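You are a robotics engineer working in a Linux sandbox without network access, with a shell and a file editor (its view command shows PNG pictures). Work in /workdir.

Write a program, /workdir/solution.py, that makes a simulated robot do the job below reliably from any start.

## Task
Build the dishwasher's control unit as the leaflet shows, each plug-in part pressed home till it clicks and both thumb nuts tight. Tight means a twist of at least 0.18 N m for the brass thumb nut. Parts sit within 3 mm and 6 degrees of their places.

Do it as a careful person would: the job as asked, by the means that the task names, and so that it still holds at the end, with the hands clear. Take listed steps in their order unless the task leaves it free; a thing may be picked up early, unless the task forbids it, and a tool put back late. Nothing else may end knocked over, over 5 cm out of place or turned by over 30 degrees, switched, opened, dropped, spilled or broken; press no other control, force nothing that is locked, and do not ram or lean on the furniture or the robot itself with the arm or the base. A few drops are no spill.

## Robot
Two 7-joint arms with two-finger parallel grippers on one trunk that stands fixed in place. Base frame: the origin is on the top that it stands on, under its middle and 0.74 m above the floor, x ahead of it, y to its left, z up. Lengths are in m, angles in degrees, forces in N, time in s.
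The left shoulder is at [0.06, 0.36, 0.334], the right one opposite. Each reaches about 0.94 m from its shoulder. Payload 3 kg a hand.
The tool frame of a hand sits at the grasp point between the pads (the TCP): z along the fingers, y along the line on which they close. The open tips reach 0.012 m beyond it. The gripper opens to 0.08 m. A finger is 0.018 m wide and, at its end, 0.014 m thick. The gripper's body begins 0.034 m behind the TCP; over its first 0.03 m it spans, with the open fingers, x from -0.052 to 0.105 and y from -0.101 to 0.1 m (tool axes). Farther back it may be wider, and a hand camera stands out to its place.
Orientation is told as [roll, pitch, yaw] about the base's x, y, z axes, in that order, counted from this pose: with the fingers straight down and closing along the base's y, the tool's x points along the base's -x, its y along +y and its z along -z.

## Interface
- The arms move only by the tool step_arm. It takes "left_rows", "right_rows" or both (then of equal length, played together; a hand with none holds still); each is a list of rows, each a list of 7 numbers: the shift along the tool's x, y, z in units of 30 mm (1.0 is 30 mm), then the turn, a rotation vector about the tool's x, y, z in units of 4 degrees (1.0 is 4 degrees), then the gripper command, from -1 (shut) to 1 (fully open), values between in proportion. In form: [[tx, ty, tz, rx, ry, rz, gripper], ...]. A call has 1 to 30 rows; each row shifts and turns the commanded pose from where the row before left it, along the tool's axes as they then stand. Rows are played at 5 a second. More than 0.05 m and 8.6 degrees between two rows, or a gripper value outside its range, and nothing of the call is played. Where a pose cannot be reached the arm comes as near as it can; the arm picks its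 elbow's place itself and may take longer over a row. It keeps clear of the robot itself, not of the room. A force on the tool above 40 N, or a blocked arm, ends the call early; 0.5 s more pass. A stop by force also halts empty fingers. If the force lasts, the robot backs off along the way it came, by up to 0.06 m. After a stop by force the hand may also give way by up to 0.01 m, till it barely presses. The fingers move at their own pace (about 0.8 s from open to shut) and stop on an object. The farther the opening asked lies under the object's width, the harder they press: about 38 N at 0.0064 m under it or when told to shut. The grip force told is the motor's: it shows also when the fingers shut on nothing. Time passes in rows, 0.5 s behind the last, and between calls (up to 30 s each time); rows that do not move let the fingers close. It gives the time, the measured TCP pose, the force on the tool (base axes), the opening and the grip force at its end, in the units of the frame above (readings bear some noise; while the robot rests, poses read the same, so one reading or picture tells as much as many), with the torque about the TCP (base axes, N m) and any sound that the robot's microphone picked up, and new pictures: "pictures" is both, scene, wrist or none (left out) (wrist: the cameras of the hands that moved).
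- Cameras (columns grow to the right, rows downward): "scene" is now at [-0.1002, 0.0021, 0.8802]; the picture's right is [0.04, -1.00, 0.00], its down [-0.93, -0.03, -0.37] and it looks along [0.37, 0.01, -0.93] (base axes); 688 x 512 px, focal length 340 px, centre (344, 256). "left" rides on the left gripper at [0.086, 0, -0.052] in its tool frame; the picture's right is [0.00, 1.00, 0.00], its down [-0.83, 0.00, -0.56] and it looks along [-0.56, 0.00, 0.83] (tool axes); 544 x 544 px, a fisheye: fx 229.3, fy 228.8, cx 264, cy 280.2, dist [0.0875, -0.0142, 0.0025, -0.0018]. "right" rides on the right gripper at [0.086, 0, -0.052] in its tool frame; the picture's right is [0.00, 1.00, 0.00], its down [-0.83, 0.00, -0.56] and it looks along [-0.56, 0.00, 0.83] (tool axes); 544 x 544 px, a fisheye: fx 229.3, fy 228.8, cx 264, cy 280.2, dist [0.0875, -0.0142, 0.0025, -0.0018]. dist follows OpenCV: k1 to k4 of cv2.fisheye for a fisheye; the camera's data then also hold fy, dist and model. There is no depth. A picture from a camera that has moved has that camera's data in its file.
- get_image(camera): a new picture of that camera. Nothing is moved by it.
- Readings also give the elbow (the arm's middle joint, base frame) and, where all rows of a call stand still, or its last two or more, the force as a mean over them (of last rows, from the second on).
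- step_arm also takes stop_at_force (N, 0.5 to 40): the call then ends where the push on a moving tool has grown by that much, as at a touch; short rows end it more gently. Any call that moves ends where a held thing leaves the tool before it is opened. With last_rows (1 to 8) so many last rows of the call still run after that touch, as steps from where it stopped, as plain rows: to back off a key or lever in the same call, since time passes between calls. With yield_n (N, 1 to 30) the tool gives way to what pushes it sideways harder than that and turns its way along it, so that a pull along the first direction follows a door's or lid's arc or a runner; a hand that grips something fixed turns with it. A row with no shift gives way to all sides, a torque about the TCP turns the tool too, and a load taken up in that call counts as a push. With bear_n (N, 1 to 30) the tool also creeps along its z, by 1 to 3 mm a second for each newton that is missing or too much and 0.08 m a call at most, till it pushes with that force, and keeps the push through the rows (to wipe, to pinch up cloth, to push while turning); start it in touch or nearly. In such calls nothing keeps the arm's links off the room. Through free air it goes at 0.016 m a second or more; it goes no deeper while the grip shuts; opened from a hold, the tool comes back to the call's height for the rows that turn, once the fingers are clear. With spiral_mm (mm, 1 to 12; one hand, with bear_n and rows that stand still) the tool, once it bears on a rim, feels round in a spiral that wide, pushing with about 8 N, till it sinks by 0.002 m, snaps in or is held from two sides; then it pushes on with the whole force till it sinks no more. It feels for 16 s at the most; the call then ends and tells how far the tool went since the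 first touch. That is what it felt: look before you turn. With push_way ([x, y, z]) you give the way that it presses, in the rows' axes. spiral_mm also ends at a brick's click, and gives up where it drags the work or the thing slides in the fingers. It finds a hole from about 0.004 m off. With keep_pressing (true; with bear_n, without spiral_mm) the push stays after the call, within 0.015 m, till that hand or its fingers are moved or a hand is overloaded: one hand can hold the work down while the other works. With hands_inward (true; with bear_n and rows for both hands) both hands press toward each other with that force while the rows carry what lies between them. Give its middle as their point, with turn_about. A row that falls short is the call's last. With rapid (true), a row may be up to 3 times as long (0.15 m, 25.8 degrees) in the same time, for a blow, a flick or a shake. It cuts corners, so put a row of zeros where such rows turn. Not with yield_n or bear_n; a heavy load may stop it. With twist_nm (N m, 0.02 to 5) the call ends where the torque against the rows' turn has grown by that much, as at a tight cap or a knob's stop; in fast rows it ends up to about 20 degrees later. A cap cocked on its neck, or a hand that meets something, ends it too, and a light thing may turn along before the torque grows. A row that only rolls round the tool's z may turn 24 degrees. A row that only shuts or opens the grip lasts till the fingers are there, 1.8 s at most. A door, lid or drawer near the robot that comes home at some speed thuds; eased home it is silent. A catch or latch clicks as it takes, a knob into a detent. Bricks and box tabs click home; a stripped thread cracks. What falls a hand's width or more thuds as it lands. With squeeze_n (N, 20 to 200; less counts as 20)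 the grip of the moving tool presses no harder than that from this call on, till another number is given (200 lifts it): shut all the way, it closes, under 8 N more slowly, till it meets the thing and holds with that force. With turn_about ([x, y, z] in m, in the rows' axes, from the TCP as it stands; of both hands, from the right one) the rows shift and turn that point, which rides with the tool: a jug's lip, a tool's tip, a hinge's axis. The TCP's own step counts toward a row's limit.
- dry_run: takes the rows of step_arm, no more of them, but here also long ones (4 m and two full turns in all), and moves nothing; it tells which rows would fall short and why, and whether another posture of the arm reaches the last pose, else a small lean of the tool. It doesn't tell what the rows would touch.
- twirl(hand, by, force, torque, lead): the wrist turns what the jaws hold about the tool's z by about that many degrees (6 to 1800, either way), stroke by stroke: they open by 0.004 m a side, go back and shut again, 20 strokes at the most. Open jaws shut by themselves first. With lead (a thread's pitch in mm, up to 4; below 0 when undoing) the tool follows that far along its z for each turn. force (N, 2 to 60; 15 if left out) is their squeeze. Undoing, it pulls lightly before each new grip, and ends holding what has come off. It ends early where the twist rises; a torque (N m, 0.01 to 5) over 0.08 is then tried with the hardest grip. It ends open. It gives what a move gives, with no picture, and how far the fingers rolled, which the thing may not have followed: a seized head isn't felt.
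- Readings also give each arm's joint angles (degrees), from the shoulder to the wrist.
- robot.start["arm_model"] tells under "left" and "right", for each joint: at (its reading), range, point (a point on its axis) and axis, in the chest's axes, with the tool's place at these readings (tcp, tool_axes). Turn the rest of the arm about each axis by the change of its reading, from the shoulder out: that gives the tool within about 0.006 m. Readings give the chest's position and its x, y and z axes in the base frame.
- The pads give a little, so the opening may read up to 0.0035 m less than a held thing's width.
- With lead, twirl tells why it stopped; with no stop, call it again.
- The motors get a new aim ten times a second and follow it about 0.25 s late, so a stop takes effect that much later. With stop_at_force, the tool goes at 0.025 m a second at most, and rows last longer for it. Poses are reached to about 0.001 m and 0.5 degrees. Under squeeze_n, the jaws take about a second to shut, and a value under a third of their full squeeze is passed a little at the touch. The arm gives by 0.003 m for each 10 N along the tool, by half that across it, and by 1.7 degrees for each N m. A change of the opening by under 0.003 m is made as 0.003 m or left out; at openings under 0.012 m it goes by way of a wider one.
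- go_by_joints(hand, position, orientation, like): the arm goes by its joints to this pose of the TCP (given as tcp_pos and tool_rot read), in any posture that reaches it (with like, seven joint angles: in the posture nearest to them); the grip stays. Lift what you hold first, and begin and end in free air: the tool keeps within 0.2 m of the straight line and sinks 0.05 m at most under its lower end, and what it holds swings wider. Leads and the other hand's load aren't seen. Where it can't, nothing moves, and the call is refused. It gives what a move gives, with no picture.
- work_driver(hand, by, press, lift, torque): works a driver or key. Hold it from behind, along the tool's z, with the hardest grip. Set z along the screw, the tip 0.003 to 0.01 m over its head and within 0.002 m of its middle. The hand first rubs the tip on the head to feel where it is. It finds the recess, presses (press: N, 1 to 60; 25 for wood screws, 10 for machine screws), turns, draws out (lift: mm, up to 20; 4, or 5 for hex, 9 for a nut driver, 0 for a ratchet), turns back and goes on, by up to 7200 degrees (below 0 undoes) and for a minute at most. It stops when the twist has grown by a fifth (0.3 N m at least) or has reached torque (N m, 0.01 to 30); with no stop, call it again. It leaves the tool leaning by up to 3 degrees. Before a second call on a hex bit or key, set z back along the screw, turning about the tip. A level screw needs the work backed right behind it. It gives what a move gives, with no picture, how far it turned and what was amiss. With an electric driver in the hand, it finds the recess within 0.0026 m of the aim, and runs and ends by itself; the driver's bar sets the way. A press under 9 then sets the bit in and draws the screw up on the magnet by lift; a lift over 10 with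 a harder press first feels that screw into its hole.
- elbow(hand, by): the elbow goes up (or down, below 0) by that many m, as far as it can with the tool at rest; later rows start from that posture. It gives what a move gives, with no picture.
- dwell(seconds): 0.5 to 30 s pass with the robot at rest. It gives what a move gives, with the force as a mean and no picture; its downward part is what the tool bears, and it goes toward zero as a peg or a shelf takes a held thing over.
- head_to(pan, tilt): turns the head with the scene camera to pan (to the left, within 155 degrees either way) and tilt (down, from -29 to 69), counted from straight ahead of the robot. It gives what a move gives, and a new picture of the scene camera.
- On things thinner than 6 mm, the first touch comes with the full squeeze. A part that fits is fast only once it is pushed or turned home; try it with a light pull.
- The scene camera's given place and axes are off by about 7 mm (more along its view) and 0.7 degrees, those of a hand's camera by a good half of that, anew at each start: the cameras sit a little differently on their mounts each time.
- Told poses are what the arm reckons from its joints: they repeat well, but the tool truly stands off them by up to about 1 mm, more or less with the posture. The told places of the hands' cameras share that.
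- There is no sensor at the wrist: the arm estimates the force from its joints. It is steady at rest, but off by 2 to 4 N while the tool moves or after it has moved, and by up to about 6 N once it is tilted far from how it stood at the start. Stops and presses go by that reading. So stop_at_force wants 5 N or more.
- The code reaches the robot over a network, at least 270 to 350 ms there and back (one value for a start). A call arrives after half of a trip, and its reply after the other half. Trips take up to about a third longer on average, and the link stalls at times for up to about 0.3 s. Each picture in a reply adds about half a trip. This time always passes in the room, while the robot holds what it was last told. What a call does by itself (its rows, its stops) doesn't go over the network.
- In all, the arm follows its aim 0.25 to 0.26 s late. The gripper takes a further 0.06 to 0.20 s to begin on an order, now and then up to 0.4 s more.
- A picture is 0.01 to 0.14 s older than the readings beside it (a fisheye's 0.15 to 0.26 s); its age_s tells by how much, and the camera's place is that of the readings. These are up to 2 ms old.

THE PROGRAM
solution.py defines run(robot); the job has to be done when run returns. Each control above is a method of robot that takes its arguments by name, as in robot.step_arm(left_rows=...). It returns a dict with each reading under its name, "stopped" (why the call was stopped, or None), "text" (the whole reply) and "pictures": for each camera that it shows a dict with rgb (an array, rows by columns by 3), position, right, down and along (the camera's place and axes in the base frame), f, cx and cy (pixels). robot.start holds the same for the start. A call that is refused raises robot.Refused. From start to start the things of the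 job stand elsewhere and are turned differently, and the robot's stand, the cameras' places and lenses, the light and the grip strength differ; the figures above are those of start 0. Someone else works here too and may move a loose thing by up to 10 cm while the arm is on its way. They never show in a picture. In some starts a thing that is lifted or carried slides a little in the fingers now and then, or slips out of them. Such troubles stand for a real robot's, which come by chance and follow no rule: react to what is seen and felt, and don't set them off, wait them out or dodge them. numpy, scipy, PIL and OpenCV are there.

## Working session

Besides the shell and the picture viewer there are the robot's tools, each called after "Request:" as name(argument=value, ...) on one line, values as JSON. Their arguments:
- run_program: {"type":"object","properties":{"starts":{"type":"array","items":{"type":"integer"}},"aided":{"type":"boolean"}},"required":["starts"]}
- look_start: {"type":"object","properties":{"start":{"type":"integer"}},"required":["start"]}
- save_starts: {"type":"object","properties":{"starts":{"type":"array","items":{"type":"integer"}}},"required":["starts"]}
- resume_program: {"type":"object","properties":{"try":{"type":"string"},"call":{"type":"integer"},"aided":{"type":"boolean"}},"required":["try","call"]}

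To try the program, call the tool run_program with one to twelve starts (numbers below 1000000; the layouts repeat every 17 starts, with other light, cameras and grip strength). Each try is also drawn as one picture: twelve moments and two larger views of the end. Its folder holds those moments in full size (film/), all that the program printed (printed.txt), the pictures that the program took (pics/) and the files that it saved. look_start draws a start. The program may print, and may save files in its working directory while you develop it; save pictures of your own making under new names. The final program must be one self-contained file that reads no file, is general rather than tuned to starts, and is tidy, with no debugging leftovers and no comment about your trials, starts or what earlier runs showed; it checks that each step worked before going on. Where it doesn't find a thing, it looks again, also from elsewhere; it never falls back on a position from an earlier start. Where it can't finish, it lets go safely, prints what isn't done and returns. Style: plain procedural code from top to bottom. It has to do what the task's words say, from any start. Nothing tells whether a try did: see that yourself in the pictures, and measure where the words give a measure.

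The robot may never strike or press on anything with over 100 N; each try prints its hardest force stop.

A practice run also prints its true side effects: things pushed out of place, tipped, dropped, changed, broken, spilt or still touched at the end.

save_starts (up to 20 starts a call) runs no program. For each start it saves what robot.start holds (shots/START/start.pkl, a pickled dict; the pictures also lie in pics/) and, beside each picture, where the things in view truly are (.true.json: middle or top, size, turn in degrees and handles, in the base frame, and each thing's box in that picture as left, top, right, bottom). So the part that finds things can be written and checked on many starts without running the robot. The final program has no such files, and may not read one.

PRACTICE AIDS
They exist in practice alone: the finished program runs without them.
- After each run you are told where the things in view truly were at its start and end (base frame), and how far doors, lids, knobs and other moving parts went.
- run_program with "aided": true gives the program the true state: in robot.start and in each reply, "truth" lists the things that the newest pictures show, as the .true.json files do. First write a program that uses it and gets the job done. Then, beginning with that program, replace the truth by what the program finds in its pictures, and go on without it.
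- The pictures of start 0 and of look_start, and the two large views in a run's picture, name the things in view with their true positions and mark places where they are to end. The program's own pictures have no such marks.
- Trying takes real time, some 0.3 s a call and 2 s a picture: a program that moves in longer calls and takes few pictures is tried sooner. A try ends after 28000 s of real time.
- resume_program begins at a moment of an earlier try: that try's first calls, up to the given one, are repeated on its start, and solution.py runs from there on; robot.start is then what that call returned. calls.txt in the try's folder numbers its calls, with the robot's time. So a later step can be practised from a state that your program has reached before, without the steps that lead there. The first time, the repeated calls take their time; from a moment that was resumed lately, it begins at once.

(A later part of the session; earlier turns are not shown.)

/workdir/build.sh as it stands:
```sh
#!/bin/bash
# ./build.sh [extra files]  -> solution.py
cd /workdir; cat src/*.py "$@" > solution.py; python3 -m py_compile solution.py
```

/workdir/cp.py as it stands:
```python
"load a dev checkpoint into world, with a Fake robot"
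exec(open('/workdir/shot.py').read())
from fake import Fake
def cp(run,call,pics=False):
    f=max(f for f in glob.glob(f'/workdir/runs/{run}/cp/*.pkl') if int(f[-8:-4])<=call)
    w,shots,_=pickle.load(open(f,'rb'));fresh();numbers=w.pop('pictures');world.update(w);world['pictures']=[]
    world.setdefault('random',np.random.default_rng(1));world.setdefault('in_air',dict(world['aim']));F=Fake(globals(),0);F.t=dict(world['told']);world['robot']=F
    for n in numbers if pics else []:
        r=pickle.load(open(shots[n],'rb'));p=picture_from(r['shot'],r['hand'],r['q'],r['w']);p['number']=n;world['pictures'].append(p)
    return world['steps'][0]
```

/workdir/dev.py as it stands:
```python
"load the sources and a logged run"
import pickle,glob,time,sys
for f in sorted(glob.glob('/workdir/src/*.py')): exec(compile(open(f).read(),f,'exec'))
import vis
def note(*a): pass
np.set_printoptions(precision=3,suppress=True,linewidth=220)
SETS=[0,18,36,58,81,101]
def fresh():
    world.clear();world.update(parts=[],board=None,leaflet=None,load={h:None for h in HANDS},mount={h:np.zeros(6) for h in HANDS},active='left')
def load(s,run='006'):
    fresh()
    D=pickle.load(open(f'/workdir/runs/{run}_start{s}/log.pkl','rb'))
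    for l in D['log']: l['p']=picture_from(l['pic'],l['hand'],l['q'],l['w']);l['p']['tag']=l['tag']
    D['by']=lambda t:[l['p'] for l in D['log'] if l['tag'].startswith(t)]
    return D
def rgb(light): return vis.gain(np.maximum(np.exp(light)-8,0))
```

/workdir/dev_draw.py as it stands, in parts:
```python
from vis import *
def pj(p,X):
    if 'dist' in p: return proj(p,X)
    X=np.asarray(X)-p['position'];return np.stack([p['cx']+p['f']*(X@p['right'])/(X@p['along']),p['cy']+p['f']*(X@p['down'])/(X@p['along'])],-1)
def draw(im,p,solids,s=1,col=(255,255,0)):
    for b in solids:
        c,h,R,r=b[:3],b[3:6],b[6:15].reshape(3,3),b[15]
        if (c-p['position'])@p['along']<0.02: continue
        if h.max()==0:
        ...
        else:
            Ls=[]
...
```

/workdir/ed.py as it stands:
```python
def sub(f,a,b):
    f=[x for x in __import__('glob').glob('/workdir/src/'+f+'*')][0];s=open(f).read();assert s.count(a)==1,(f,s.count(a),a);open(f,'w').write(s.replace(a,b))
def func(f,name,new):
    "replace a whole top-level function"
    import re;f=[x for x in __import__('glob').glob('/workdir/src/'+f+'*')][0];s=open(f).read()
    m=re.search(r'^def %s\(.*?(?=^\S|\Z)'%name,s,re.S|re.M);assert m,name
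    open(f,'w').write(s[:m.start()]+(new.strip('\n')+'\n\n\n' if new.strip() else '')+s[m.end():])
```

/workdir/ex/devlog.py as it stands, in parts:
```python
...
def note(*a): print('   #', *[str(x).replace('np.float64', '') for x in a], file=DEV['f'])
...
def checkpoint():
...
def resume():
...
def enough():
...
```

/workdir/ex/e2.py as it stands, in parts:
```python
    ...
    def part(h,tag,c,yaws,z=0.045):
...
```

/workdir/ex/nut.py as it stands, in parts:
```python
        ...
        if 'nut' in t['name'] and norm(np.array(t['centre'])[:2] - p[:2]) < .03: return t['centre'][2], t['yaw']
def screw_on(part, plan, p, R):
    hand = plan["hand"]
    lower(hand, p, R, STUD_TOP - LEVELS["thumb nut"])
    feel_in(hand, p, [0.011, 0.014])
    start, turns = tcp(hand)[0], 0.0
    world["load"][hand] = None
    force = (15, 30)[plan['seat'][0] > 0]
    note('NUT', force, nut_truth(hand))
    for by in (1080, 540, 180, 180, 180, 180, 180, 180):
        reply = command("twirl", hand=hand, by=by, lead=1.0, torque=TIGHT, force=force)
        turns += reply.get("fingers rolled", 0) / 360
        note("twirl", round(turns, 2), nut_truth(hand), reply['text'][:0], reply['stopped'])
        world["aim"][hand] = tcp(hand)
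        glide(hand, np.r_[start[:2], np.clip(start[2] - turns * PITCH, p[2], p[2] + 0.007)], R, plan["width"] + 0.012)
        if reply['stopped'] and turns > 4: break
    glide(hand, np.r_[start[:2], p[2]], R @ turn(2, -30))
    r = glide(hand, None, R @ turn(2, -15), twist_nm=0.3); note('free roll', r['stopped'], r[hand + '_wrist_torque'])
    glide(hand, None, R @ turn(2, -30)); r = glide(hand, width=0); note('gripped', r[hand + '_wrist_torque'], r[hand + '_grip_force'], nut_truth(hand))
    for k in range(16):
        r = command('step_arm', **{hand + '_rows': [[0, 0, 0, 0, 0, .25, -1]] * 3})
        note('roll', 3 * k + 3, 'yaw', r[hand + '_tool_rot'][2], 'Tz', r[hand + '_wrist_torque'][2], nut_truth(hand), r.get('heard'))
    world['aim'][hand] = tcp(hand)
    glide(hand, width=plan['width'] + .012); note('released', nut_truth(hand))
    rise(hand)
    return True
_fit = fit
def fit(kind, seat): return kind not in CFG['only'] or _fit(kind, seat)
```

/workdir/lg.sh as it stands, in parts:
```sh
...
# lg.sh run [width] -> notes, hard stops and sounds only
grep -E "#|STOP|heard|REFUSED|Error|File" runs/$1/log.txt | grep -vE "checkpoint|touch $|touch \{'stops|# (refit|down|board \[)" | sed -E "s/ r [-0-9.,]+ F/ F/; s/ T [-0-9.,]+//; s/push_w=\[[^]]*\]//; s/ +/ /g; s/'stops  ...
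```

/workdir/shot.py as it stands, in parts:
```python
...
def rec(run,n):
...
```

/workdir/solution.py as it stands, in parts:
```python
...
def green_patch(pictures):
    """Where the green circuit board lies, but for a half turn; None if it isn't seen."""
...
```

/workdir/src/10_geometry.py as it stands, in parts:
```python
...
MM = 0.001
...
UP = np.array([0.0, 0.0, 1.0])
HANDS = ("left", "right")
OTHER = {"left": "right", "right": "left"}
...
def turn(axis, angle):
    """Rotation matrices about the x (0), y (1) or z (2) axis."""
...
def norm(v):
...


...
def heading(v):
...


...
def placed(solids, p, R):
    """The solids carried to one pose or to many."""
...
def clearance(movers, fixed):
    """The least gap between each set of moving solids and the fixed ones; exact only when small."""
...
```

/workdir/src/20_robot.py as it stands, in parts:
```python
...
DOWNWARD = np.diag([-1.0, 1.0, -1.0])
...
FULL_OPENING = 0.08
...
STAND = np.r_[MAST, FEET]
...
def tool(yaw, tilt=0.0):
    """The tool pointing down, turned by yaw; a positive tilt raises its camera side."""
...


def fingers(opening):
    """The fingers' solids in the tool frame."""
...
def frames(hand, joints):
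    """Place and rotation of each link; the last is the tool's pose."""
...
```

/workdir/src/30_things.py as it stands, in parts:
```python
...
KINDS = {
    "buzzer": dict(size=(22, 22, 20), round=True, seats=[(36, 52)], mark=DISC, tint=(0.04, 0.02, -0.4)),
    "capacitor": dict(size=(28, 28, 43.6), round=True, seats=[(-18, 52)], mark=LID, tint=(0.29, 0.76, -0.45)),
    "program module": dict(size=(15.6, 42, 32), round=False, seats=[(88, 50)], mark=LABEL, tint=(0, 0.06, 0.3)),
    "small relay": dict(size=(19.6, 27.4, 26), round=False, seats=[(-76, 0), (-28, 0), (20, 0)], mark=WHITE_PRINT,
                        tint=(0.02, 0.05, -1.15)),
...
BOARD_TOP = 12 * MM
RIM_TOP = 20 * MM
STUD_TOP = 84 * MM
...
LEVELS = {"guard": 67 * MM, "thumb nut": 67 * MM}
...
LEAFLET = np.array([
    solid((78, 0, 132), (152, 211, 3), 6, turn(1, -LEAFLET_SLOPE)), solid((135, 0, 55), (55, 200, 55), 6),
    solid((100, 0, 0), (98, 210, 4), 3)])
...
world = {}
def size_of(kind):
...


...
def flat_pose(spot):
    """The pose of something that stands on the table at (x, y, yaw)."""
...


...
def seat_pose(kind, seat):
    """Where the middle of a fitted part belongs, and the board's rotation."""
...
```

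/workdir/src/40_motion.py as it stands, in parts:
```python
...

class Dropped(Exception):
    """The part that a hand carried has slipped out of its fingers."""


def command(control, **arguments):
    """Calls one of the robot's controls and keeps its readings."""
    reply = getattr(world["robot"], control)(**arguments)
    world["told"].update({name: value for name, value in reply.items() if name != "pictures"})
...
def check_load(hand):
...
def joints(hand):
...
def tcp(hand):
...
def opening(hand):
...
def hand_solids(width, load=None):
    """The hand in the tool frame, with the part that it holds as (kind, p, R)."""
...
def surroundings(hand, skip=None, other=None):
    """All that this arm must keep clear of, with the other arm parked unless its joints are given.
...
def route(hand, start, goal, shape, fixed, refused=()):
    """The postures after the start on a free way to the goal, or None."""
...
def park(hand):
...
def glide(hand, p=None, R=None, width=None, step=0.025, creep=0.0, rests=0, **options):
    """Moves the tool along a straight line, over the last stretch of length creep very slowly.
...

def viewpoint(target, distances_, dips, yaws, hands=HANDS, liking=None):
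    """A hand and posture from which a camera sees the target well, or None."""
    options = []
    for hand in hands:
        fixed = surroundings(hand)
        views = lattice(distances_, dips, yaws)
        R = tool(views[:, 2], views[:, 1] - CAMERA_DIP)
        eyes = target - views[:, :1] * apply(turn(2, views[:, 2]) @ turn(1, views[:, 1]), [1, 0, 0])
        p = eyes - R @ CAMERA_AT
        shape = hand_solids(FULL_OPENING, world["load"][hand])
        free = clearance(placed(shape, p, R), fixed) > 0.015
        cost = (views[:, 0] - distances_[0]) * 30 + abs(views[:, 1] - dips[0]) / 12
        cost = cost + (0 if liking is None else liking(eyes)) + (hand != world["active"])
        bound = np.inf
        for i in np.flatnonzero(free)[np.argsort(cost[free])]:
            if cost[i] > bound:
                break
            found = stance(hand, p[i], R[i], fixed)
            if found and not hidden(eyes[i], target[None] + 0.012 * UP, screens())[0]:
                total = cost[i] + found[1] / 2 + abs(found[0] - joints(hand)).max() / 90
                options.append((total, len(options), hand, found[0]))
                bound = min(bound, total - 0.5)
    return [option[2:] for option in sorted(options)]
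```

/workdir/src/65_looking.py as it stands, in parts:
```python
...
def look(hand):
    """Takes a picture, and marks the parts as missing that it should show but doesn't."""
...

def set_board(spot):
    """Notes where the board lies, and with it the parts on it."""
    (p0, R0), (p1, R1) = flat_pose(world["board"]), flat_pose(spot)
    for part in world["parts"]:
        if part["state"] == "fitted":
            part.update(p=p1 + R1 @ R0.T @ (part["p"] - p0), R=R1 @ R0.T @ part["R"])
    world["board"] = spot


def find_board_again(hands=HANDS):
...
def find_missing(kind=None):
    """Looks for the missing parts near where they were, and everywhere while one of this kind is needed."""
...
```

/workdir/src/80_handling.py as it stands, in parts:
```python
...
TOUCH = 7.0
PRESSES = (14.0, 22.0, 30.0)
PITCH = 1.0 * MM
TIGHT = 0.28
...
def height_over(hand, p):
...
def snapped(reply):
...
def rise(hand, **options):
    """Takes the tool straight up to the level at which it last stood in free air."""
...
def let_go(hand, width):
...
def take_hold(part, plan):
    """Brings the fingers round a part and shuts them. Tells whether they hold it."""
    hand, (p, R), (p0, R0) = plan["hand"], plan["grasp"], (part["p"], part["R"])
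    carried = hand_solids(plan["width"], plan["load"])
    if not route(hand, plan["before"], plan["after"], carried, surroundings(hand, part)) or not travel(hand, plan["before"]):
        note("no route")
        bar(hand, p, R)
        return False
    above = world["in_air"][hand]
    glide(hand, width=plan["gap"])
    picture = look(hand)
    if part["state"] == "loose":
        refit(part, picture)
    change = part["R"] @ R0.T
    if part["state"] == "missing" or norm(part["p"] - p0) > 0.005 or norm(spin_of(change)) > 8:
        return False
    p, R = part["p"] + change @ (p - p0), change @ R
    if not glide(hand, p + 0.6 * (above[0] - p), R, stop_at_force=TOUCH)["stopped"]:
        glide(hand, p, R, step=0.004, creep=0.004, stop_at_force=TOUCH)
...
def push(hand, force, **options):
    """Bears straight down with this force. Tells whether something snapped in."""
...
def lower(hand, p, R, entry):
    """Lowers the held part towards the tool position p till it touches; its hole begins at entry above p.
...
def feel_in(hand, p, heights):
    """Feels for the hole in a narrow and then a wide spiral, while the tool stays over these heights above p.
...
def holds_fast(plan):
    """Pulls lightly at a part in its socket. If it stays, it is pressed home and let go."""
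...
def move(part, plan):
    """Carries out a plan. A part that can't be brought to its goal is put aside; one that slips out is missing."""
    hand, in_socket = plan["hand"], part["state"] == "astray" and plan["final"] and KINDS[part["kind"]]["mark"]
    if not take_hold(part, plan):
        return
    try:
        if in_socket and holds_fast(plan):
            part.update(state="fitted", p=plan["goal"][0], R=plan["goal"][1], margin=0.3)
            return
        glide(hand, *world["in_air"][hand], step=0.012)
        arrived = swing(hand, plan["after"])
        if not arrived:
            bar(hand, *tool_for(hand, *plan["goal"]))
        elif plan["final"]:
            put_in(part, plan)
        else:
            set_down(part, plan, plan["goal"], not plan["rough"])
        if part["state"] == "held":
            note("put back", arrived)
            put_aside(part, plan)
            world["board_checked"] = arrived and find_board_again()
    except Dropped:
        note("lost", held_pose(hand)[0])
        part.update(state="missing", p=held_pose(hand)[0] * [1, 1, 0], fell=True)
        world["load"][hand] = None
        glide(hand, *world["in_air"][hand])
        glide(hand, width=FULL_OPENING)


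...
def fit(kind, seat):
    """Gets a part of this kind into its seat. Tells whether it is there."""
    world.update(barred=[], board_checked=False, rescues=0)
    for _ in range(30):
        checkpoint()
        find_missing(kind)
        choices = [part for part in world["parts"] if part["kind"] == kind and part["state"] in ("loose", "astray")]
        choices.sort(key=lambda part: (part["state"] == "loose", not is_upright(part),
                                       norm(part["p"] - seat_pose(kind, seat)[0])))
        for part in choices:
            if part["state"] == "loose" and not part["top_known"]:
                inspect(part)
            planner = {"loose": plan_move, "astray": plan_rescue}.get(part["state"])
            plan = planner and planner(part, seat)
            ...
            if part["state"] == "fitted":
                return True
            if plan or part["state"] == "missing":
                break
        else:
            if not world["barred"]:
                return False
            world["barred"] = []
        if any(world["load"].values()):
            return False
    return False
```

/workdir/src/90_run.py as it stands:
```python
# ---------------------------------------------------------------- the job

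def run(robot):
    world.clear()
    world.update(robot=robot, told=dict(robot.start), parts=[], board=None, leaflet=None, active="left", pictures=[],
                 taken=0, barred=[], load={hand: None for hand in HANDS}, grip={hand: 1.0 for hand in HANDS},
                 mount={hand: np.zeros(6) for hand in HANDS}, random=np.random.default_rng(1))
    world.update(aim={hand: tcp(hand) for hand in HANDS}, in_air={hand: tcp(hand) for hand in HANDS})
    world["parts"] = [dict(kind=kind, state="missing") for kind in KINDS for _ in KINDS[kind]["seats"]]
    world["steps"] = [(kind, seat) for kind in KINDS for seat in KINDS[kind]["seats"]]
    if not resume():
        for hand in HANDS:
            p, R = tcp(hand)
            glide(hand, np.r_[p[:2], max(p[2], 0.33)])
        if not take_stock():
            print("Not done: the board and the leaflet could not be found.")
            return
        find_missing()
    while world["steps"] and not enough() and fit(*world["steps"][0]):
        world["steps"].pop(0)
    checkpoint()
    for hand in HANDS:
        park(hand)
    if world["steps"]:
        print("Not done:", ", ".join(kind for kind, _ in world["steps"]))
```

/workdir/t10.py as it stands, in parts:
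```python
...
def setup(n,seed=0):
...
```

```bash
cd /workdir && n=$(grep -nE "^80 " runs/017_start40/log.txt | head -1 | cut -d: -f1); sed -n "$((n-14)),$((n+14))p" runs/017_start40/log.txt | sed -E "s/ T [-0-9.,]+//; s/push_w=\[[^]]*\]//" | cut -c1-170; ls runs/017_start40; grep -nE "^ *(79|80|81|82|83)\b" runs/017_start40/calls.txt | cut -c1-300
```

```text
71 pic 25 right
   # board [-0.064 -0.047  0.001]
72 163s step_ r (1, -1.0)  p 276.6,210.2,100.2 r 0.0,0.2,46.8 F 1,1,-0 w 20.7  
73 166s step_ r (5, -1.0) stop_a=7.0 p 276.1,210.1,51.2 r 0.0,0.2,46.8 F 1,3,2 w 20.7  
74 169s step_ r (13, -1.0) stop_a=7.0 p 276.0,210.2,40.1 r 0.0,0.2,46.8 F 1,0,2 w 20.7 STOP: stopped in row 10 touch 
   # first stop [0.165 0.452 4.999]
75 171s step_ r (7, -1.0) bear_n=14.0  p 275.9,210.2,40.1 r 0.1,-0.1,46.8 F -1,-5,13 w 20.7  
   # spiral [0.065 0.452 4.999]
   # spiral [0.065 0.452 4.999]
76 174s step_ r (7, -1.0) bear_n=22.0  p 275.9,210.1,40.0 r 0.1,-0.2,46.8 F -2,-10,21 w 20.7  
77 176s step_ r (7, -1.0) bear_n=30.0  p 276.4,209.5,37.5 r 0.2,-0.2,46.9 F -4,-13,29 w 20.7  
   # pressed False [ 0.565 -0.248  2.399]
78 178s step_ r (1, -0.35)  p 276.3,209.4,37.0 r 0.2,-0.2,46.9 F 1,-1,1 w 26.0  
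79 180s step_ r (3, -0.35)  p 275.9,210.4,87.3 r -0.1,-0.1,46.8 F 1,0,-0 w 26.0  
80 181s step_ r (1, -0.85)  p 276.3,209.6,100.4 r 0.2,0.2,46.4 F 1,1,-0 w 26.0  
81 186s step_ r (23, -0.85) stop_a=7.0 p 276.5,209.7,42.6 r 0.1,0.1,46.6 F 1,2,1 w 26.0  
82 188s step_ r (7, -0.85) bear_n=14.0  p 276.6,210.4,36.1 r 0.0,-0.2,46.6 F 0,-4,14 w 20.7  
83 191s step_ r (7, -0.85) bear_n=22.0  p 276.6,210.4,36.1 r 0.0,-0.3,46.7 F -1,-9,23 w 20.5  
84 193s step_ r (7, -0.85) bear_n=30.0  p 276.6,210.5,35.9 r 0.0,-0.3,46.8 F -3,-12,30 w 20.5  
   # finger tips False [0.683 0.664 3.9  ]
85 194s step_ r (3, -0.85)  p 276.4,210.1,88.2 r 0.0,-0.1,46.6 F 2,1,-0 w 20.5  
86 196s step_ r (1, -0.33)  p 276.3,209.5,99.6 r 0.0,-0.1,46.6 F -0,0,-1 w 26.5  
87 200s step_ r (16, -0.33) stop_a=7.0 p 276.0,209.4,37.7 r 0.1,-0.1,46.6 F 1,1,2 w 26.5  
88 201s step_ r (1, -1.0)  p 276.0,209.3,37.3 r 0.1,-0.1,47.1 F 0,-0,2 w 0.0  
89 204s step_ r (8, -1.0) stop_a=6 p 276.2,209.4,45.7 r 0.1,-0.1,47.1 F 1,1,-2 w 0.0  
   # lost [0.276 0.21  0.033]
90 205s step_ r (3, -1.0)  p 276.1,209.7,99.8 r 0.0,0.0,46.6 F 1,1,-2 w 0.0  
91 207s step_ r (1, 1.0)  p 276.3,210.0,99.6 r 0.0,0.0,46.6 F 1,1,-1 w 80.0  
   # checkpoint call 91 cpu 40 [('buzzer', (36, 52))]
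calls.txt
cp
film
film.png
log.txt
pics
printed.txt
shots
solution.py
swings.txt
79:79 179.6 s step_arm
80:80 180.7 s step_arm
81:81 186.2 s step_arm
82:82 188.4 s step_arm
83:83 190.7 s step_arm
```

```bash
cd /workdir && for f in runs/01[047]_*/log.txt; do echo $f $(grep -c "pressed True" $f) $(grep -c "pressed False" $f) "tips:" $(grep -c "finger tips True" $f) $(grep -c "finger tips False" $f) "fast" $(grep -c "holds fast" $f); done; grep -h -B1 "finger tips True" runs/01[047]_*/log.txt | grep step_ | sed -E "s/ T [-0-9.,]+//; s/push_w=\[[^]]*\]//; s/ p [-0-9.,]+//" | cut -c1-130; echo; grep -h -B1 "pressed True" runs/01[047]_*/log.txt | grep -oE "bear_n=[0-9.]+|stop_a" | sort | uniq -c
```

```text
runs/010_start18/log.txt 1 0 tips: 0 0 fast 0
runs/010_start20/log.txt 2 0 tips: 0 0 fast 0
runs/010_start24/log.txt 2 0 tips: 0 0 fast 0
runs/010_start26/log.txt 10 1 tips: 1 0 fast 0
runs/010_start29/log.txt 11 0 tips: 0 0 fast 0
runs/014_start19/log.txt 6 5 tips: 5 0 fast 0
runs/014_start23/log.txt 8 3 tips: 3 0 fast 0
runs/014_start33/log.txt 11 0 tips: 0 0 fast 0
runs/014_start35/log.txt 8 0 tips: 0 0 fast 0
runs/014_start37/log.txt 10 1 tips: 1 0 fast 0
runs/017_start21/log.txt 8 3 tips: 3 0 fast 0
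runs/017_start40/log.txt 0 1 tips: 0 1 fast 0
runs/017_start50/log.txt 11 0 tips: 0 0 fast 0
runs/017_start52/log.txt 9 2 tips: 2 0 fast 0
runs/017_start53/log.txt 11 0 tips: 0 0 fast 0
414 883s step_ r (7, -0.85) bear_n=30.0  r -0.1,0.7,90.6 F -1,-14,30 w 5.9  {'heard': 'snap'}
308 629s step_ l (7, -0.85) bear_n=22.0  r 0.1,-0.1,-90.3 F -5,5,22 w 7.3  {'heard': 'snap', 'stops so far': '1, the hardest at 42
430 922s step_ r (7, -0.85) bear_n=22.0  r -0.3,0.2,89.8 F -1,-12,22 w 6.9  {'heard': 'snap', 'stops so far': '1, the hardest at 4
534 1130s step_ l (7, -0.85) bear_n=22.0  r 0.4,0.1,-0.2 F -7,0,19 w 6.9  {'heard': 'snap', 'stops so far': '1, the hardest at 42 
678 1438s step_ l (7, -0.85) bear_n=14.0  r 0.0,0.1,-90.0 F -5,5,15 w 6.6  {'heard': 'snap', 'stops so far': '1, the hardest at 42
733 1549s step_ l (7, -0.85) bear_n=14.0  r 0.0,0.2,-90.5 F -2,5,14 w 6.6  {'heard': 'snap', 'stops so far': '1, the hardest at 42
83 187s step_ r (7, -0.85) bear_n=30.0  r -0.2,0.0,17.1 F -6,-15,31 w 5.8  {'heard': 'snap'}
714 1547s step_ l (7, -0.85) bear_n=22.0  r 0.0,-0.2,-88.1 F -6,5,23 w 6.1  {'heard': 'snap'}
755 1635s step_ r (7, -0.85) bear_n=22.0  r 0.0,0.2,92.0 F -4,-6,20 w 6.1  {'heard': 'snap'}
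559 1219s step_ l (7, -0.85) bear_n=22.0  r -0.3,-0.1,179.7 F -1,7,19 w 6.7  {'heard': 'snap'}
83 186s step_ l (7, -0.85) bear_n=30.0  r 0.4,0.0,30.1 F -8,7,32 w 5.9  {'heard': 'snap'}
478 1063s step_ l (7, -0.85) bear_n=22.0  r 0.0,0.1,0.0 F -5,7,24 w 6.7  {'heard': 'snap'}
539 1190s step_ l (7, -0.85) bear_n=14.0  r -0.1,0.1,-89.8 F -3,3,14 w 6.7  {'heard': 'snap'}
393 876s step_ l (7, -0.85) bear_n=22.0  r -0.1,0.5,-84.3 F -2,6,21 w 6.8  {'heard': 'snap'}
655 1460s step_ l (7, -0.85) bear_n=22.0  r -0.2,0.2,-174.8 F -4,2,21 w 6.8  {'heard': 'snap'}

     12 bear_n=14.0
     71 bear_n=22.0
     21 bear_n=30.0
```

```bash
cd /workdir && for f in runs/018_*/log.txt; do grep -E "# (roll|gripped|released)" $f | awk '/gripped/{printf "\n%s %s %s | ", $3,$4,$5} /roll/{printf "%s ", $7} /released/{printf " %s %s", $3,$4}'; done; echo; grep -hE "twirl.*STOP|# NUT" runs/018_*/log.txt | sed -E "s/ p [-0-9.,]+ r [-0-9.,]+ F [-0-9,]+//" | cut -c1-210
```

```text
[-0.14, 0.17, -0.12] | 0.34 0.42 0.45 0.29 0.24 0.12 0.12 0.22 0.3 0.22 0.08 0.21 0.11 0.18 0.15 0.5  (0.074, 51.0)
[-0.16, -0.1, -0.1] | 0.12 0.19 0.37 0.39 0.48 0.37 0.39 0.25 0.32 0.26 0.22 0.19 0.09 0.01 0.16 0.2  None 
[-0.24, -0.08, -0.11] | 0.15 0.01 -0.04 -0.13 0.05 0.3 0.38 0.3 0.29 0.28 0.35 0.28 0.17 0.15 0.07 0.18  (0.074, 3.0)
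[0.05, 0.13, 0.11] | 0.48 0.28 0.2 0.07 -0.07 -0.01 -0.08 0.05 -0.17 -0.26 -0.06 0.19 0.16 0.13 0.06 0.04  None 
[-0.2, -0.13, 0.05] | -0.15 0.09 0.33 0.21 0.52 0.34 0.29 0.32 0.05 0.0 0.18 0.15 0.22 -0.06 -0.11 -0.04  None 
[-0.36, -0.37, -0.28] | 0.0 0.12 0.05 -0.28 -0.19 0.05 0.19 0.3 0.43 0.33 0.32 0.3 0.19 0.21 0.17 -0.07  (0.074, 178.0)
   # NUT 15 (0.08, 65.0)
159 495s twirl r  by=180 lead=1.0 torque=0.28 force=15 T -0.20,0.02,-0.08 w 40.3 STOP: the twist at the wrist rose to the torque asked for {'fingers rolled': 112.0, 'strokes': 4}
   # NUT 30 None
236 770s twirl l  by=180 lead=1.0 torque=0.28 force=30 T -0.07,-0.15,0.18 w 38.5 STOP: the twist at the wrist rose to the torque asked for {'fingers rolled': 11.0, 'strokes': 2}
   # NUT 15 (0.08, 20.0)
191 600s twirl l  by=180 lead=1.0 torque=0.28 force=15 T 0.08,0.00,-0.07 w 39.9 STOP: the twist at the wrist rose to the torque asked for {'fingers rolled': 160.0, 'strokes': 3}
   # NUT 30 None
263 852s twirl r  by=180 lead=1.0 torque=0.28 force=30 T -0.10,-0.02,0.03 w 38.4 STOP: the twist at the wrist rose to the torque asked for {'fingers rolled': 161.0, 'strokes': 3}
   # NUT 15 None
164 518s twirl r  by=180 lead=1.0 torque=0.28 force=15 T 0.02,-0.12,-0.15 w 38.1 STOP: the twist at the wrist rose to the torque asked for {'fingers rolled': 132.0, 'strokes': 4}
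   # NUT 30 (0.08, -163.0)
238 773s twirl r  by=180 lead=1.0 torque=0.28 force=30 T 0.21,-0.23,-0.13 w 39.2 STOP: the twist at the wrist rose to the torque asked for {'fingers rolled': 64.0, 'strokes': 3}
```

```bash
cd /workdir && cat shot.py | head -30; cat t25.py | head -30; cat t10.py | head -60
```

```text
"helpers to look at the pictures that a dev run saved"
exec(open('/workdir/dev.py').read())
import dev_draw
def rec(run,n):
    r=pickle.load(open(f'/workdir/runs/{run}/shots/{n:03d}.pkl','rb'));fresh()
    world.update(parts=r['parts'],board=r['board'],leaflet=r['leaflet'],mount=r['mount'])
    h=r['hand'];world['load'][h]=r['load'];world['told']={h+'_tcp_pos':r['tcp'][0],h+'_tool_rot':Rotation.from_matrix(r['tcp'][1]@DOWNWARD).as_euler('xyz',degrees=True),h+'_grip_width':r['w']}
    r['p']=picture_from(r['shot'],r['hand'],r['q'],r['w']);eye,ax=camera(r['p'])
    r['cam']=dict(r['shot'],position=eye,right=ax[:,0],down=ax[:,1],along=ax[:,2]);return r
def zoom(r,c=None,size=.08,N=320,solids=None,text=''):
    "pinhole crop about a point, with solids drawn in"
    cam=r['cam'];c=r['tcp'][0]+r['tcp'][1][:,2]*.012 if c is None else np.array(c,float)
    d=c-cam['position'];D=norm(d);d=d/D;u=cam['right']-d*(d@cam['right']);u/=norm(u);v=np.cross(d,u)
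    im=np.ascontiguousarray(vis.gain(vis.plane(cam,c,u,v,N,N,size/N),99.7,.7))
    if solids is not None: dev_draw.draw(im,dict(position=cam['position'],right=u,down=v,along=d,f=D*N/size,cx=N/2,cy=N/2),solids)
    return vis.label(im,text)
def held(r):
    k,o,t=r['load'];p,R=r['tcp'];return placed(shape_of(k,0),p+R@o,R@t)
"regression of read_top on logged runs: the pictures before each grasp"
import sys,re,os
exec(open('/workdir/shot.py').read())
import time
for run in sys.argv[1:]:
    L=open(f'runs/{run}/log.txt').read().split('\n');last=None;done=set();out=[];t0=time.time();n=0
    for i,l in enumerate(L):
        m=re.match(r'\d+ pic (\d+)',l)
        if m: last=int(m[1])
        m=re.match(r'\s+# plan ([a-z ]+) \(.*?\) \[(.*?)\] \[(.*?)\] \(',l)
        if not m or not KINDS[m[1]]['mark']: continue
        kind=m[1];p=np.array(m[2].split(),float);top=np.array(m[3].split(),float)
        if (kind,last) in done or not os.path.exists(f'runs/{run}/shots/{last+1:03d}.pkl'): continue
        done.add((kind,last))
        r=rec(run,last+1);part=min((q for q in world['parts'] if q['kind']==kind and 'p' in q),key=lambda q:norm(q['p']-p))
        if part['state']!='loose': continue
        pics=[]
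        for k in range(max(part['since'],last-29),last+1):
            s=pickle.load(open(f'runs/{run}/shots/{k:03d}.pkl','rb'));pics.append(picture_from(s['shot'],s['hand'],s['q'],s['w']))
        R0=part['R'];o=read_top(part,pics);n+=1
        same=part['R'][:,2]@R0[:,2]>.9 and (KINDS[kind]['round'] or abs(part['R'][:,0]@R0[:,0])>.9)
        if not same or not part['top_known']: print(' ',run,last,kind,'was',R0[:,2].round(1),'same' if same else 'NOW',part['R'][:,2].round(1),part['top_known'],[(round(x['score'],2),round(x['marked'],2),x['R'][:,2].round(0).tolist()) for x in o[:3]])
        if run=='017_start40' and n>6: break
    print(run,n,'cases',round(time.time()-t0),'s')
"plan the whole job offline from the first checkpoint of each layout: t10.py N[:seed] ..."
exec(open('/workdir/cp.py').read())
import json,copy
RUNS={0:'007_start0',1:'010_start18',3:'010_start20',7:'010_start24',9:'010_start26',12:'010_start29',**{n:f'012_start{n}' for n in (2,4,5,6,8,10)},**{n:f'013_start{n}' for n in (11,13,14,15,16)}}
def setup(n,seed=0):
    run=RUNS[n];cp(run,min(int(f[-8:-4]) for f in glob.glob(f'/workdir/runs/{run}/cp/*.pkl')))
    T=sum([json.load(open(p))['things'] for p in glob.glob(f'/workdir/shots/{n}/pics/*.true.json')],[]);rng=np.random.default_rng(seed)
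    for pt in world['parts']:
        assert pt['state']=='loose',pt
        if abs(pt['R'][2,2])<.5:
            x=min(T,key=lambda x:norm(np.array(x['centre'])-pt['p']))
            top=turn(2,x['yaw'])@[1 if 'jumper' in pt['kind'] else -1,0,0]
            if (rng.random()<.5) if seed else pt['R'][:,2]@top<0: pt['R']=pt['R']@turn(1,180)
        pt.update(top_known=True,margin=1.5)
    if seed:
        for pt in world['parts']:
            for _ in range(20 if pt['kind']!='guard' and rng.random()<.4 else 0):
                p=pt['p']+turn(2,rng.uniform(0,360))@[rng.uniform(.04,.1),0,0];R=turn(2,rng.uniform(-40,40))@pt['R']
                if clearance(placed(shape_of(pt['kind']),p,R),np.r_[STAND,furnishings(),part_solids(pt)])>.022: pt.update(p=p,R=R);break
def fake_move(pt,pl):
    h=pl['hand'];F=world['robot']
    onward = route(h, pl["before"], pl["after"], hand_solids(pl["width"], pl["load"]), surroundings(h, pt))
    ok=onward is not None and travel(h,pl['before'])
    if not ok: bar(h,*pl['grasp']);return h[0]+('!b ' if onward is None else '!a ')
    F.put(h,pl['before']);world['told'].update(F.t);pt['state']='held';world['load'][h]=pl['load'];F.t[h+'_grip_width']=world['told'][h+'_grip_width']=pl['width']
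    ok2=swing(h,pl['after']);F.put(h,pl['after']);world['told'].update(F.t);world['load'][h]=None;pt['state']='loose'
    txt='%s%s%.1f%s%s '%(h[0],'F' if pl['final'] else 'R' if pl['rough'] else 'T' if abs((pl['goal'][1].T@UP)@(pt['R'].T@UP))<.5 else 'M',pl['cost'],'' if ok else '!a','' if ok2 else '!b')
    pt['p'],pt['R']=pl['goal'];pt['done']=pl['final'];return txt
def whole(n,seed=0,until=None):
    setup(n,seed);t=time.time();out=[];moves=0
    for k,seat in world['steps']:
        pt=min((p for p in loose_parts() if p['kind']==k),key=lambda part:(not is_upright(part), norm(part["p"] - seat_pose(k, seat)[0])))
        if until:
            if (k,seat)==until or k==until: return pt,seat
            p,R=seat_pose(k,seat);pt.update(p=p,R=R,state='fitted',margin=.3);continue
        txt=k[:3]+':'
        world['barred']=[]
        for i in range(13):
            pl=plan_move(pt,seat) if i<12 else None
            if pl is None: txt+='FAIL(%.3f,%.3f)'%tuple(pt['p'][:2]);pt['p'],pt['R']=seat_pose(k,seat);break
            txt+=fake_move(pt,pl);moves+=1
            if pt.get('done'): break
        pt.update(state='fitted',margin=.3)
        if VERBOSE or '!' in txt or 'FAIL' in txt or i>2 or 'R' in txt or any(float(x[2:].split('!')[0])>7 for x in txt[4:].split()): out.append(txt.strip())
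    print(f'{n}:{seed}',round(time.time()-t),'s',moves,'moves',' | '.join(out),flush=True)
VERBOSE=False
if __name__=='__main__':
    for a in sys.argv[1:]: whole(*map(int,a.split(':')))
```

```bash
cd /workdir && export OMP_NUM_THREADS=1 && cat > t28.py <<'E'
"twirl sweep against the leaflet and the mast in each layout"
__name__='x'
exec(open('/workdir/t10.py').read())
for n in range(17):
    setup(n);out=[]
    for seat in KINDS['thumb nut']['seats']:
        p,_=seat_pose('thumb nut',seat);R=tool(np.arange(0,360,10.));P=np.tile(p+[0,0,.008],(36,1))
        sh=placed(hand_solids(.04),P,R)
        a=clearance(sh,placed(LEAFLET,*flat_pose(world['leaflet'])));b=clearance(sh,STAND)
        out.append('leaf %.0f stand %.0f'%(a.min()*1000,b.min()*1000))
    print(n,out)
E
python3 t28.py; cat > t29.py <<'E'
exec(open('/workdir/shot.py').read())
for ns in ([242,243,244],[256,257,258],[245,250],[245,246,247,250,251]):
    rs=[rec('017_start50',n) for n in ns];print(ns,world['board'].round(3),green_patch([r['p'] for r in rs]))
E
python3 t29.py; tail -5 runs/017_start50/printed.txt | cut -c1-300
```

```text
0 ['leaf 136 stand 87', 'leaf 144 stand 111']
1 ['leaf 133 stand 143', 'leaf 155 stand 118']
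2 ['leaf 319 stand -6', 'leaf 92 stand 172']
3 ['leaf 160 stand 112', 'leaf 159 stand 109']
4 ['leaf 139 stand 98', 'leaf 139 stand 118']
5 ['leaf 139 stand 97', 'leaf 139 stand 117']
6 ['leaf 310 stand 26', 'leaf 84 stand 176']
7 ['leaf 281 stand 31', 'leaf 232 stand 53']
8 ['leaf 139 stand 123', 'leaf 133 stand 122']
9 ['leaf 140 stand 95', 'leaf 137 stand 121']
10 ['leaf 152 stand 126', 'leaf 134 stand 142']
11 ['leaf 270 stand 13', 'leaf 234 stand 51']
12 ['leaf 142 stand 128', 'leaf 147 stand 130']
13 ['leaf 156 stand 107', 'leaf 159 stand 98']
14 ['leaf 141 stand 120', 'leaf 140 stand 104']
15 ['leaf 126 stand 150', 'leaf 123 stand 154']
16 ['leaf 127 stand 142', 'leaf 136 stand 5']
[242, 243, 244] [  0.235  -0.063 138.403] [  0.278  -0.081 143.25 ]
[256, 257, 258] [  0.235  -0.063 138.403] [  0.275  -0.078 144.   ]
[245, 250] [  0.235  -0.063 138.403] [  0.28   -0.082 143.25 ]
[245, 246, 247, 250, 251] [  0.235  -0.063 138.403] [  0.279  -0.082 143.25 ]
Not done: thumb nut
t 5059.6 cpu 863
```

```bash
cd /workdir && cat > e1.py <<'E'
from ed import *
sub('40', '''class Dropped(Exception):
    """The part that a hand carried has slipped out of its fingers."""
''', '''class Dropped(Exception):
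    """The part that a hand carried has slipped out of its fingers."""


class Stuck(Exception):
    """The job can't be carried on safely."""
''')
func('40', 'swing', '''
def go_straight(hand, q):
    """Moves the joints straight to a posture. Tells whether the arm got there; None if it was refused."""
    p, R = frames(hand, q)[6]
    angles = Rotation.from_matrix(R @ DOWNWARD).as_euler("xyz", degrees=True)
    try:
        command("go_by_joints", hand=hand, position=p.tolist(), orientation=angles.tolist(), like=q.tolist())
    except world["robot"].Refused:
        return None
    arrived = bool(norm(tcp(hand)[0] - p) < 0.004)
    world["aim"][hand] = world["in_air"][hand] = (p, R) if arrived else tcp(hand)
    check_load(hand)
    return arrived


def has_bumped(hand):
    told = world["told"]
    return "force" in str(told["stopped"]) or norm(np.array(told[hand + "_force"])) > 15


def swing(hand, goal):
    """Takes the arm to a posture through free air. Tells whether it got there.

    If it meets something on the way, it goes back and the board is looked for anew."""
    refused = []
    for _ in range(5):
        chain = route(hand, joints(hand), goal, hand_solids(opening(hand), world["load"][hand]),
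                      surroundings(hand, other=joints(OTHER[hand])), refused)
        if chain is None:
            return False
        for q in chain:
            before = joints(hand)
            arrived = go_straight(hand, q)
            if arrived is not None and has_bumped(hand):
                note("bumped")
                go_straight(hand, before)
                world.update(bumps=world["bumps"] + 1, board_doubted=True)
                if world["bumps"] > 3:
                    raise Stuck("the arm keeps meeting something that it doesn't see")
                return False
            if not arrived:
                refused.append((joints(hand), q))
                break
        else:
            return True
    return False
''')
sub('40', '''def viewpoint(''', '''def set_fingers(hand, width):
    """Opens or shuts the fingers, and repeats the order till they follow it. Tells whether they did."""
    for attempt in range(5):
        force = glide(hand, width=width and width - 0.0005 * (attempt % 2))[hand + "_grip_force"]
        if abs(opening(hand) - width) < 0.0035 or (width == 0 and force > 10):
            return True
        note("fingers lag", opening(hand), force)
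    return False


def viewpoint(''')
sub('65', '''                    set_board(spot)
                    return True
    return False


def take_stock''', '''                    set_board(spot)
                    return True
        if patch is not None and (abs(patch - world["board"]) > [0.007, 0.007, 4]).any():
            set_board(patch)
    return False


def take_stock''')
sub('80', '''    world["load"][hand] = None
    glide(hand, width=width)
''', '''    world["load"][hand] = None
    set_fingers(hand, width)
''')
sub('80', '''    glide(hand, width=plan["gap"])
    picture = look(hand)''', '''    set_fingers(hand, plan["gap"])
    picture = look(hand)''')
sub('80', '''    glide(hand, width=0)
    if not (0.008''', '''    set_fingers(hand, 0)
    if not (0.008''')
sub('80', '''        glide(hand, width=plan["gap"])
        glide(hand, *above)''', '''        set_fingers(hand, plan["gap"])
        glide(hand, *above)''')
func('80', 'plug_in', '''
def press_from_above(hand, top, R):
    """Presses on a part's top with the shut finger tips, ever harder. Tells whether it snapped in."""
    glide(hand, np.r_[top[:2], world["in_air"][hand][0][2]], tool(heading(-R[:, 0])))
    if not set_fingers(hand, 0.006):
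        return False
    home = snapped(glide(hand, top + 0.011 * UP, step=0.004, creep=0.012, stop_at_force=TOUCH))
    home = home or any(push(hand, force) for force in PRESSES)
    if not home:
        glide(hand, tcp(hand)[0] + 0.002 * UP)
        home = snapped(glide(hand, top - 0.003 * UP, step=0.0007, stop_at_force=35))
    note("finger tips", home, (tcp(hand)[0] - top) / MM)
    rise(hand)
    return home


def plug_in(part, plan, p, R):
    """Presses the held part into its socket till it snaps, at need with the finger tips from above."""
    hand, entry = plan["hand"], RIM_TOP - BOARD_TOP
    home = lower(hand, p, R, entry) or (height_over(hand, p) < entry - 0.0013 and push(hand, PRESSES[0]))
    home = home or feel_in(hand, p, [entry - 0.0022, entry - 0.0015])
    if not home and height_over(hand, p) > entry + 0.006:
        return False
    home = home or any(push(hand, force) for force in PRESSES[1:])
    note("pressed", home, (tcp(hand)[0] - p) / MM)
    if not home and height_over(hand, p) > entry - 0.0015:
        return False
    top = seat_pose(part["kind"], plan["seat"])[0] + size_of(part["kind"])[2] / 2 * UP
    grip, load = tcp(hand), world["load"][hand]
    let_go(hand, plan["width"] + 0.004)
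    rise(hand)
    if home or press_from_above(hand, top, R):
        return True
    glide(hand, np.r_[grip[0][:2], tcp(hand)[0][2]], grip[1])
    set_fingers(hand, plan["width"] + 0.005)
    glide(hand, grip[0], step=0.004, stop_at_force=TOUCH)
    world["load"][hand] = load
    set_fingers(hand, 0)
    return holds_fast(plan)
''')
func('80', 'screw_on', '''
def screw_on(part, plan, p, R):
    """Sets the held nut on its stud and turns it down till twice in a row it takes a tight nut's twist.

    Tells whether it is on the stud."""
    hand, gap = plan["hand"], plan["width"] + 0.012
    lower(hand, p, R, STUD_TOP - LEVELS["thumb nut"])
    feel_in(hand, p, [0.011, 0.014])
    if not 0.003 < height_over(hand, p) < 0.014:
        return False
    start, turns, stops = tcp(hand)[0], 0.0, 0
    world["load"][hand] = None
    for _ in range(9):
        reply = command("twirl", hand=hand, by=540, lead=PITCH / MM, torque=TIGHT, force=30)
        turns += reply.get("fingers rolled", 0) / 360
        stops = stops + 1 if "torque" in str(reply["stopped"]) and turns > 4.5 else 0
        note("twirl", round(turns, 1), stops, (tcp(hand)[0] - p) / MM)
        world["aim"][hand] = tcp(hand)
        level = np.clip(start[2] - turns * PITCH, p[2], p[2] + 0.007)
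        glide(hand, np.r_[start[:2], level], R @ turn(2, -15), gap)
        if stops == 2:
            break
    set_fingers(hand, 0)
    is_there = opening(hand) > plan["width"] / 2
    glide(hand, R=R @ turn(2, 15), twist_nm=1.6 * TIGHT)
    set_fingers(hand, gap)
    rise(hand)
    if is_there and not stops:
        world["doubts"].append("a thumb nut was turned down, but wasn't felt to be tight")
    return is_there
''')
sub('80', '''            world["board_checked"] = arrived and find_board_again()
''', '''            world.update(board_checked=False, board_doubted=world["board_doubted"] or arrived)
''')
sub('80', '''        glide(hand, width=FULL_OPENING)
''', '''        set_fingers(hand, FULL_OPENING)
''')
sub('80', '''    for _ in range(30):
        checkpoint()
''', '''    for _ in range(60):
        checkpoint()
        if world["board_doubted"]:
            world["board_doubted"] = False
            world["board_checked"] = find_board_again()
''')
sub('80', '''        if any(world["load"].values()):
            return False
''', '''        if any(world["load"].values()):
            raise Stuck("there is no free place for the part in the hand")
''')
open('src/90_run.py','w').write('''# ---------------------------------------------------------------- the job

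def build():
    """Finds the things and fits the parts in the leaflet's order, as far as that goes."""
    if not resume():
        for hand in HANDS:
            p, R = tcp(hand)
            glide(hand, np.r_[p[:2], max(p[2], 0.33)])
        if not take_stock():
            raise Stuck("the board and the leaflet can't be found")
        find_missing()
    while world["steps"] and not enough():
        if not fit(*world["steps"][0]):
            raise Stuck(f"the {world['steps'][0][0]} can't be found or fitted")
        world["steps"].pop(0)
    checkpoint()


def withdraw():
    """Sets down what a hand still holds right below it, lets go and takes both hands away."""
    for hand in HANDS:
        if world["load"][hand]:
            world["load"][hand] = None
            glide(hand, tcp(hand)[0] * [1, 1, 0] + 0.013 * UP, step=0.005, stop_at_force=TOUCH)
            set_fingers(hand, min(opening(hand) + 0.01, FULL_OPENING))
        if tcp(hand)[0][2] < world["in_air"][hand][0][2] - 0.005:
            rise(hand, stop_at_force=TOUCH)
    world["bumps"] = 0
    for hand in sorted(HANDS, key=lambda hand: hand != world["active"]):
        park(hand)


def run(robot):
    world.clear()
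    world.update(robot=robot, told=dict(robot.start), board=None, leaflet=None, active="left", pictures=[], taken=0,
                 barred=[], bumps=0, board_doubted=False, doubts=[], random=np.random.default_rng(1),
                 load={hand: None for hand in HANDS}, grip={hand: 1.0 for hand in HANDS},
                 mount={hand: np.zeros(6) for hand in HANDS})
    world.update(aim={hand: tcp(hand) for hand in HANDS}, in_air={hand: tcp(hand) for hand in HANDS})
    world["steps"] = [(kind, seat) for kind in KINDS for seat in KINDS[kind]["seats"]]
    world["parts"] = [dict(kind=kind, state="missing") for kind, _ in world["steps"]]
    try:
        build()
    except (Stuck, robot.Refused) as reason:
        print(f"Stopped: {reason}.")
    withdraw()
    for doubt in world["doubts"]:
        print(f"Not sure: {doubt}.")
    if world["steps"]:
        print("Not done:", ", ".join(kind for kind, _ in world["steps"]))
    else:
        print("All parts are fitted.")
''')
E
python3 e1.py && echo '{}' > cfg.json && ./build.sh ex/devlog.py && grep -n "bumps\|fresh" dev.py cp.py | head; cat cp.py | head -40
```

```text
dev.py:8:def fresh():
dev.py:11:    fresh()
cp.py:6:    w,shots,_=pickle.load(open(f,'rb'));fresh();numbers=w.pop('pictures');world.update(w);world['pictures']=[]
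"load a dev checkpoint into world, with a Fake robot"
exec(open('/workdir/shot.py').read())
from fake import Fake
def cp(run,call,pics=False):
    f=max(f for f in glob.glob(f'/workdir/runs/{run}/cp/*.pkl') if int(f[-8:-4])<=call)
    w,shots,_=pickle.load(open(f,'rb'));fresh();numbers=w.pop('pictures');world.update(w);world['pictures']=[]
    world.setdefault('random',np.random.default_rng(1));world.setdefault('in_air',dict(world['aim']));F=Fake(globals(),0);F.t=dict(world['told']);world['robot']=F
    for n in numbers if pics else []:
        r=pickle.load(open(shots[n],'rb'));p=picture_from(r['shot'],r['hand'],r['q'],r['w']);p['number']=n;world['pictures'].append(p)
    return world['steps'][0]
```

```bash
cd /workdir
export OMP_NUM_THREADS=1; timeout 300 python3 t10.py 6
```

```text
6:0 52 s 30 moves yel:rT10.0 rF0.7 | spa:rM7.8 rF0.9
```

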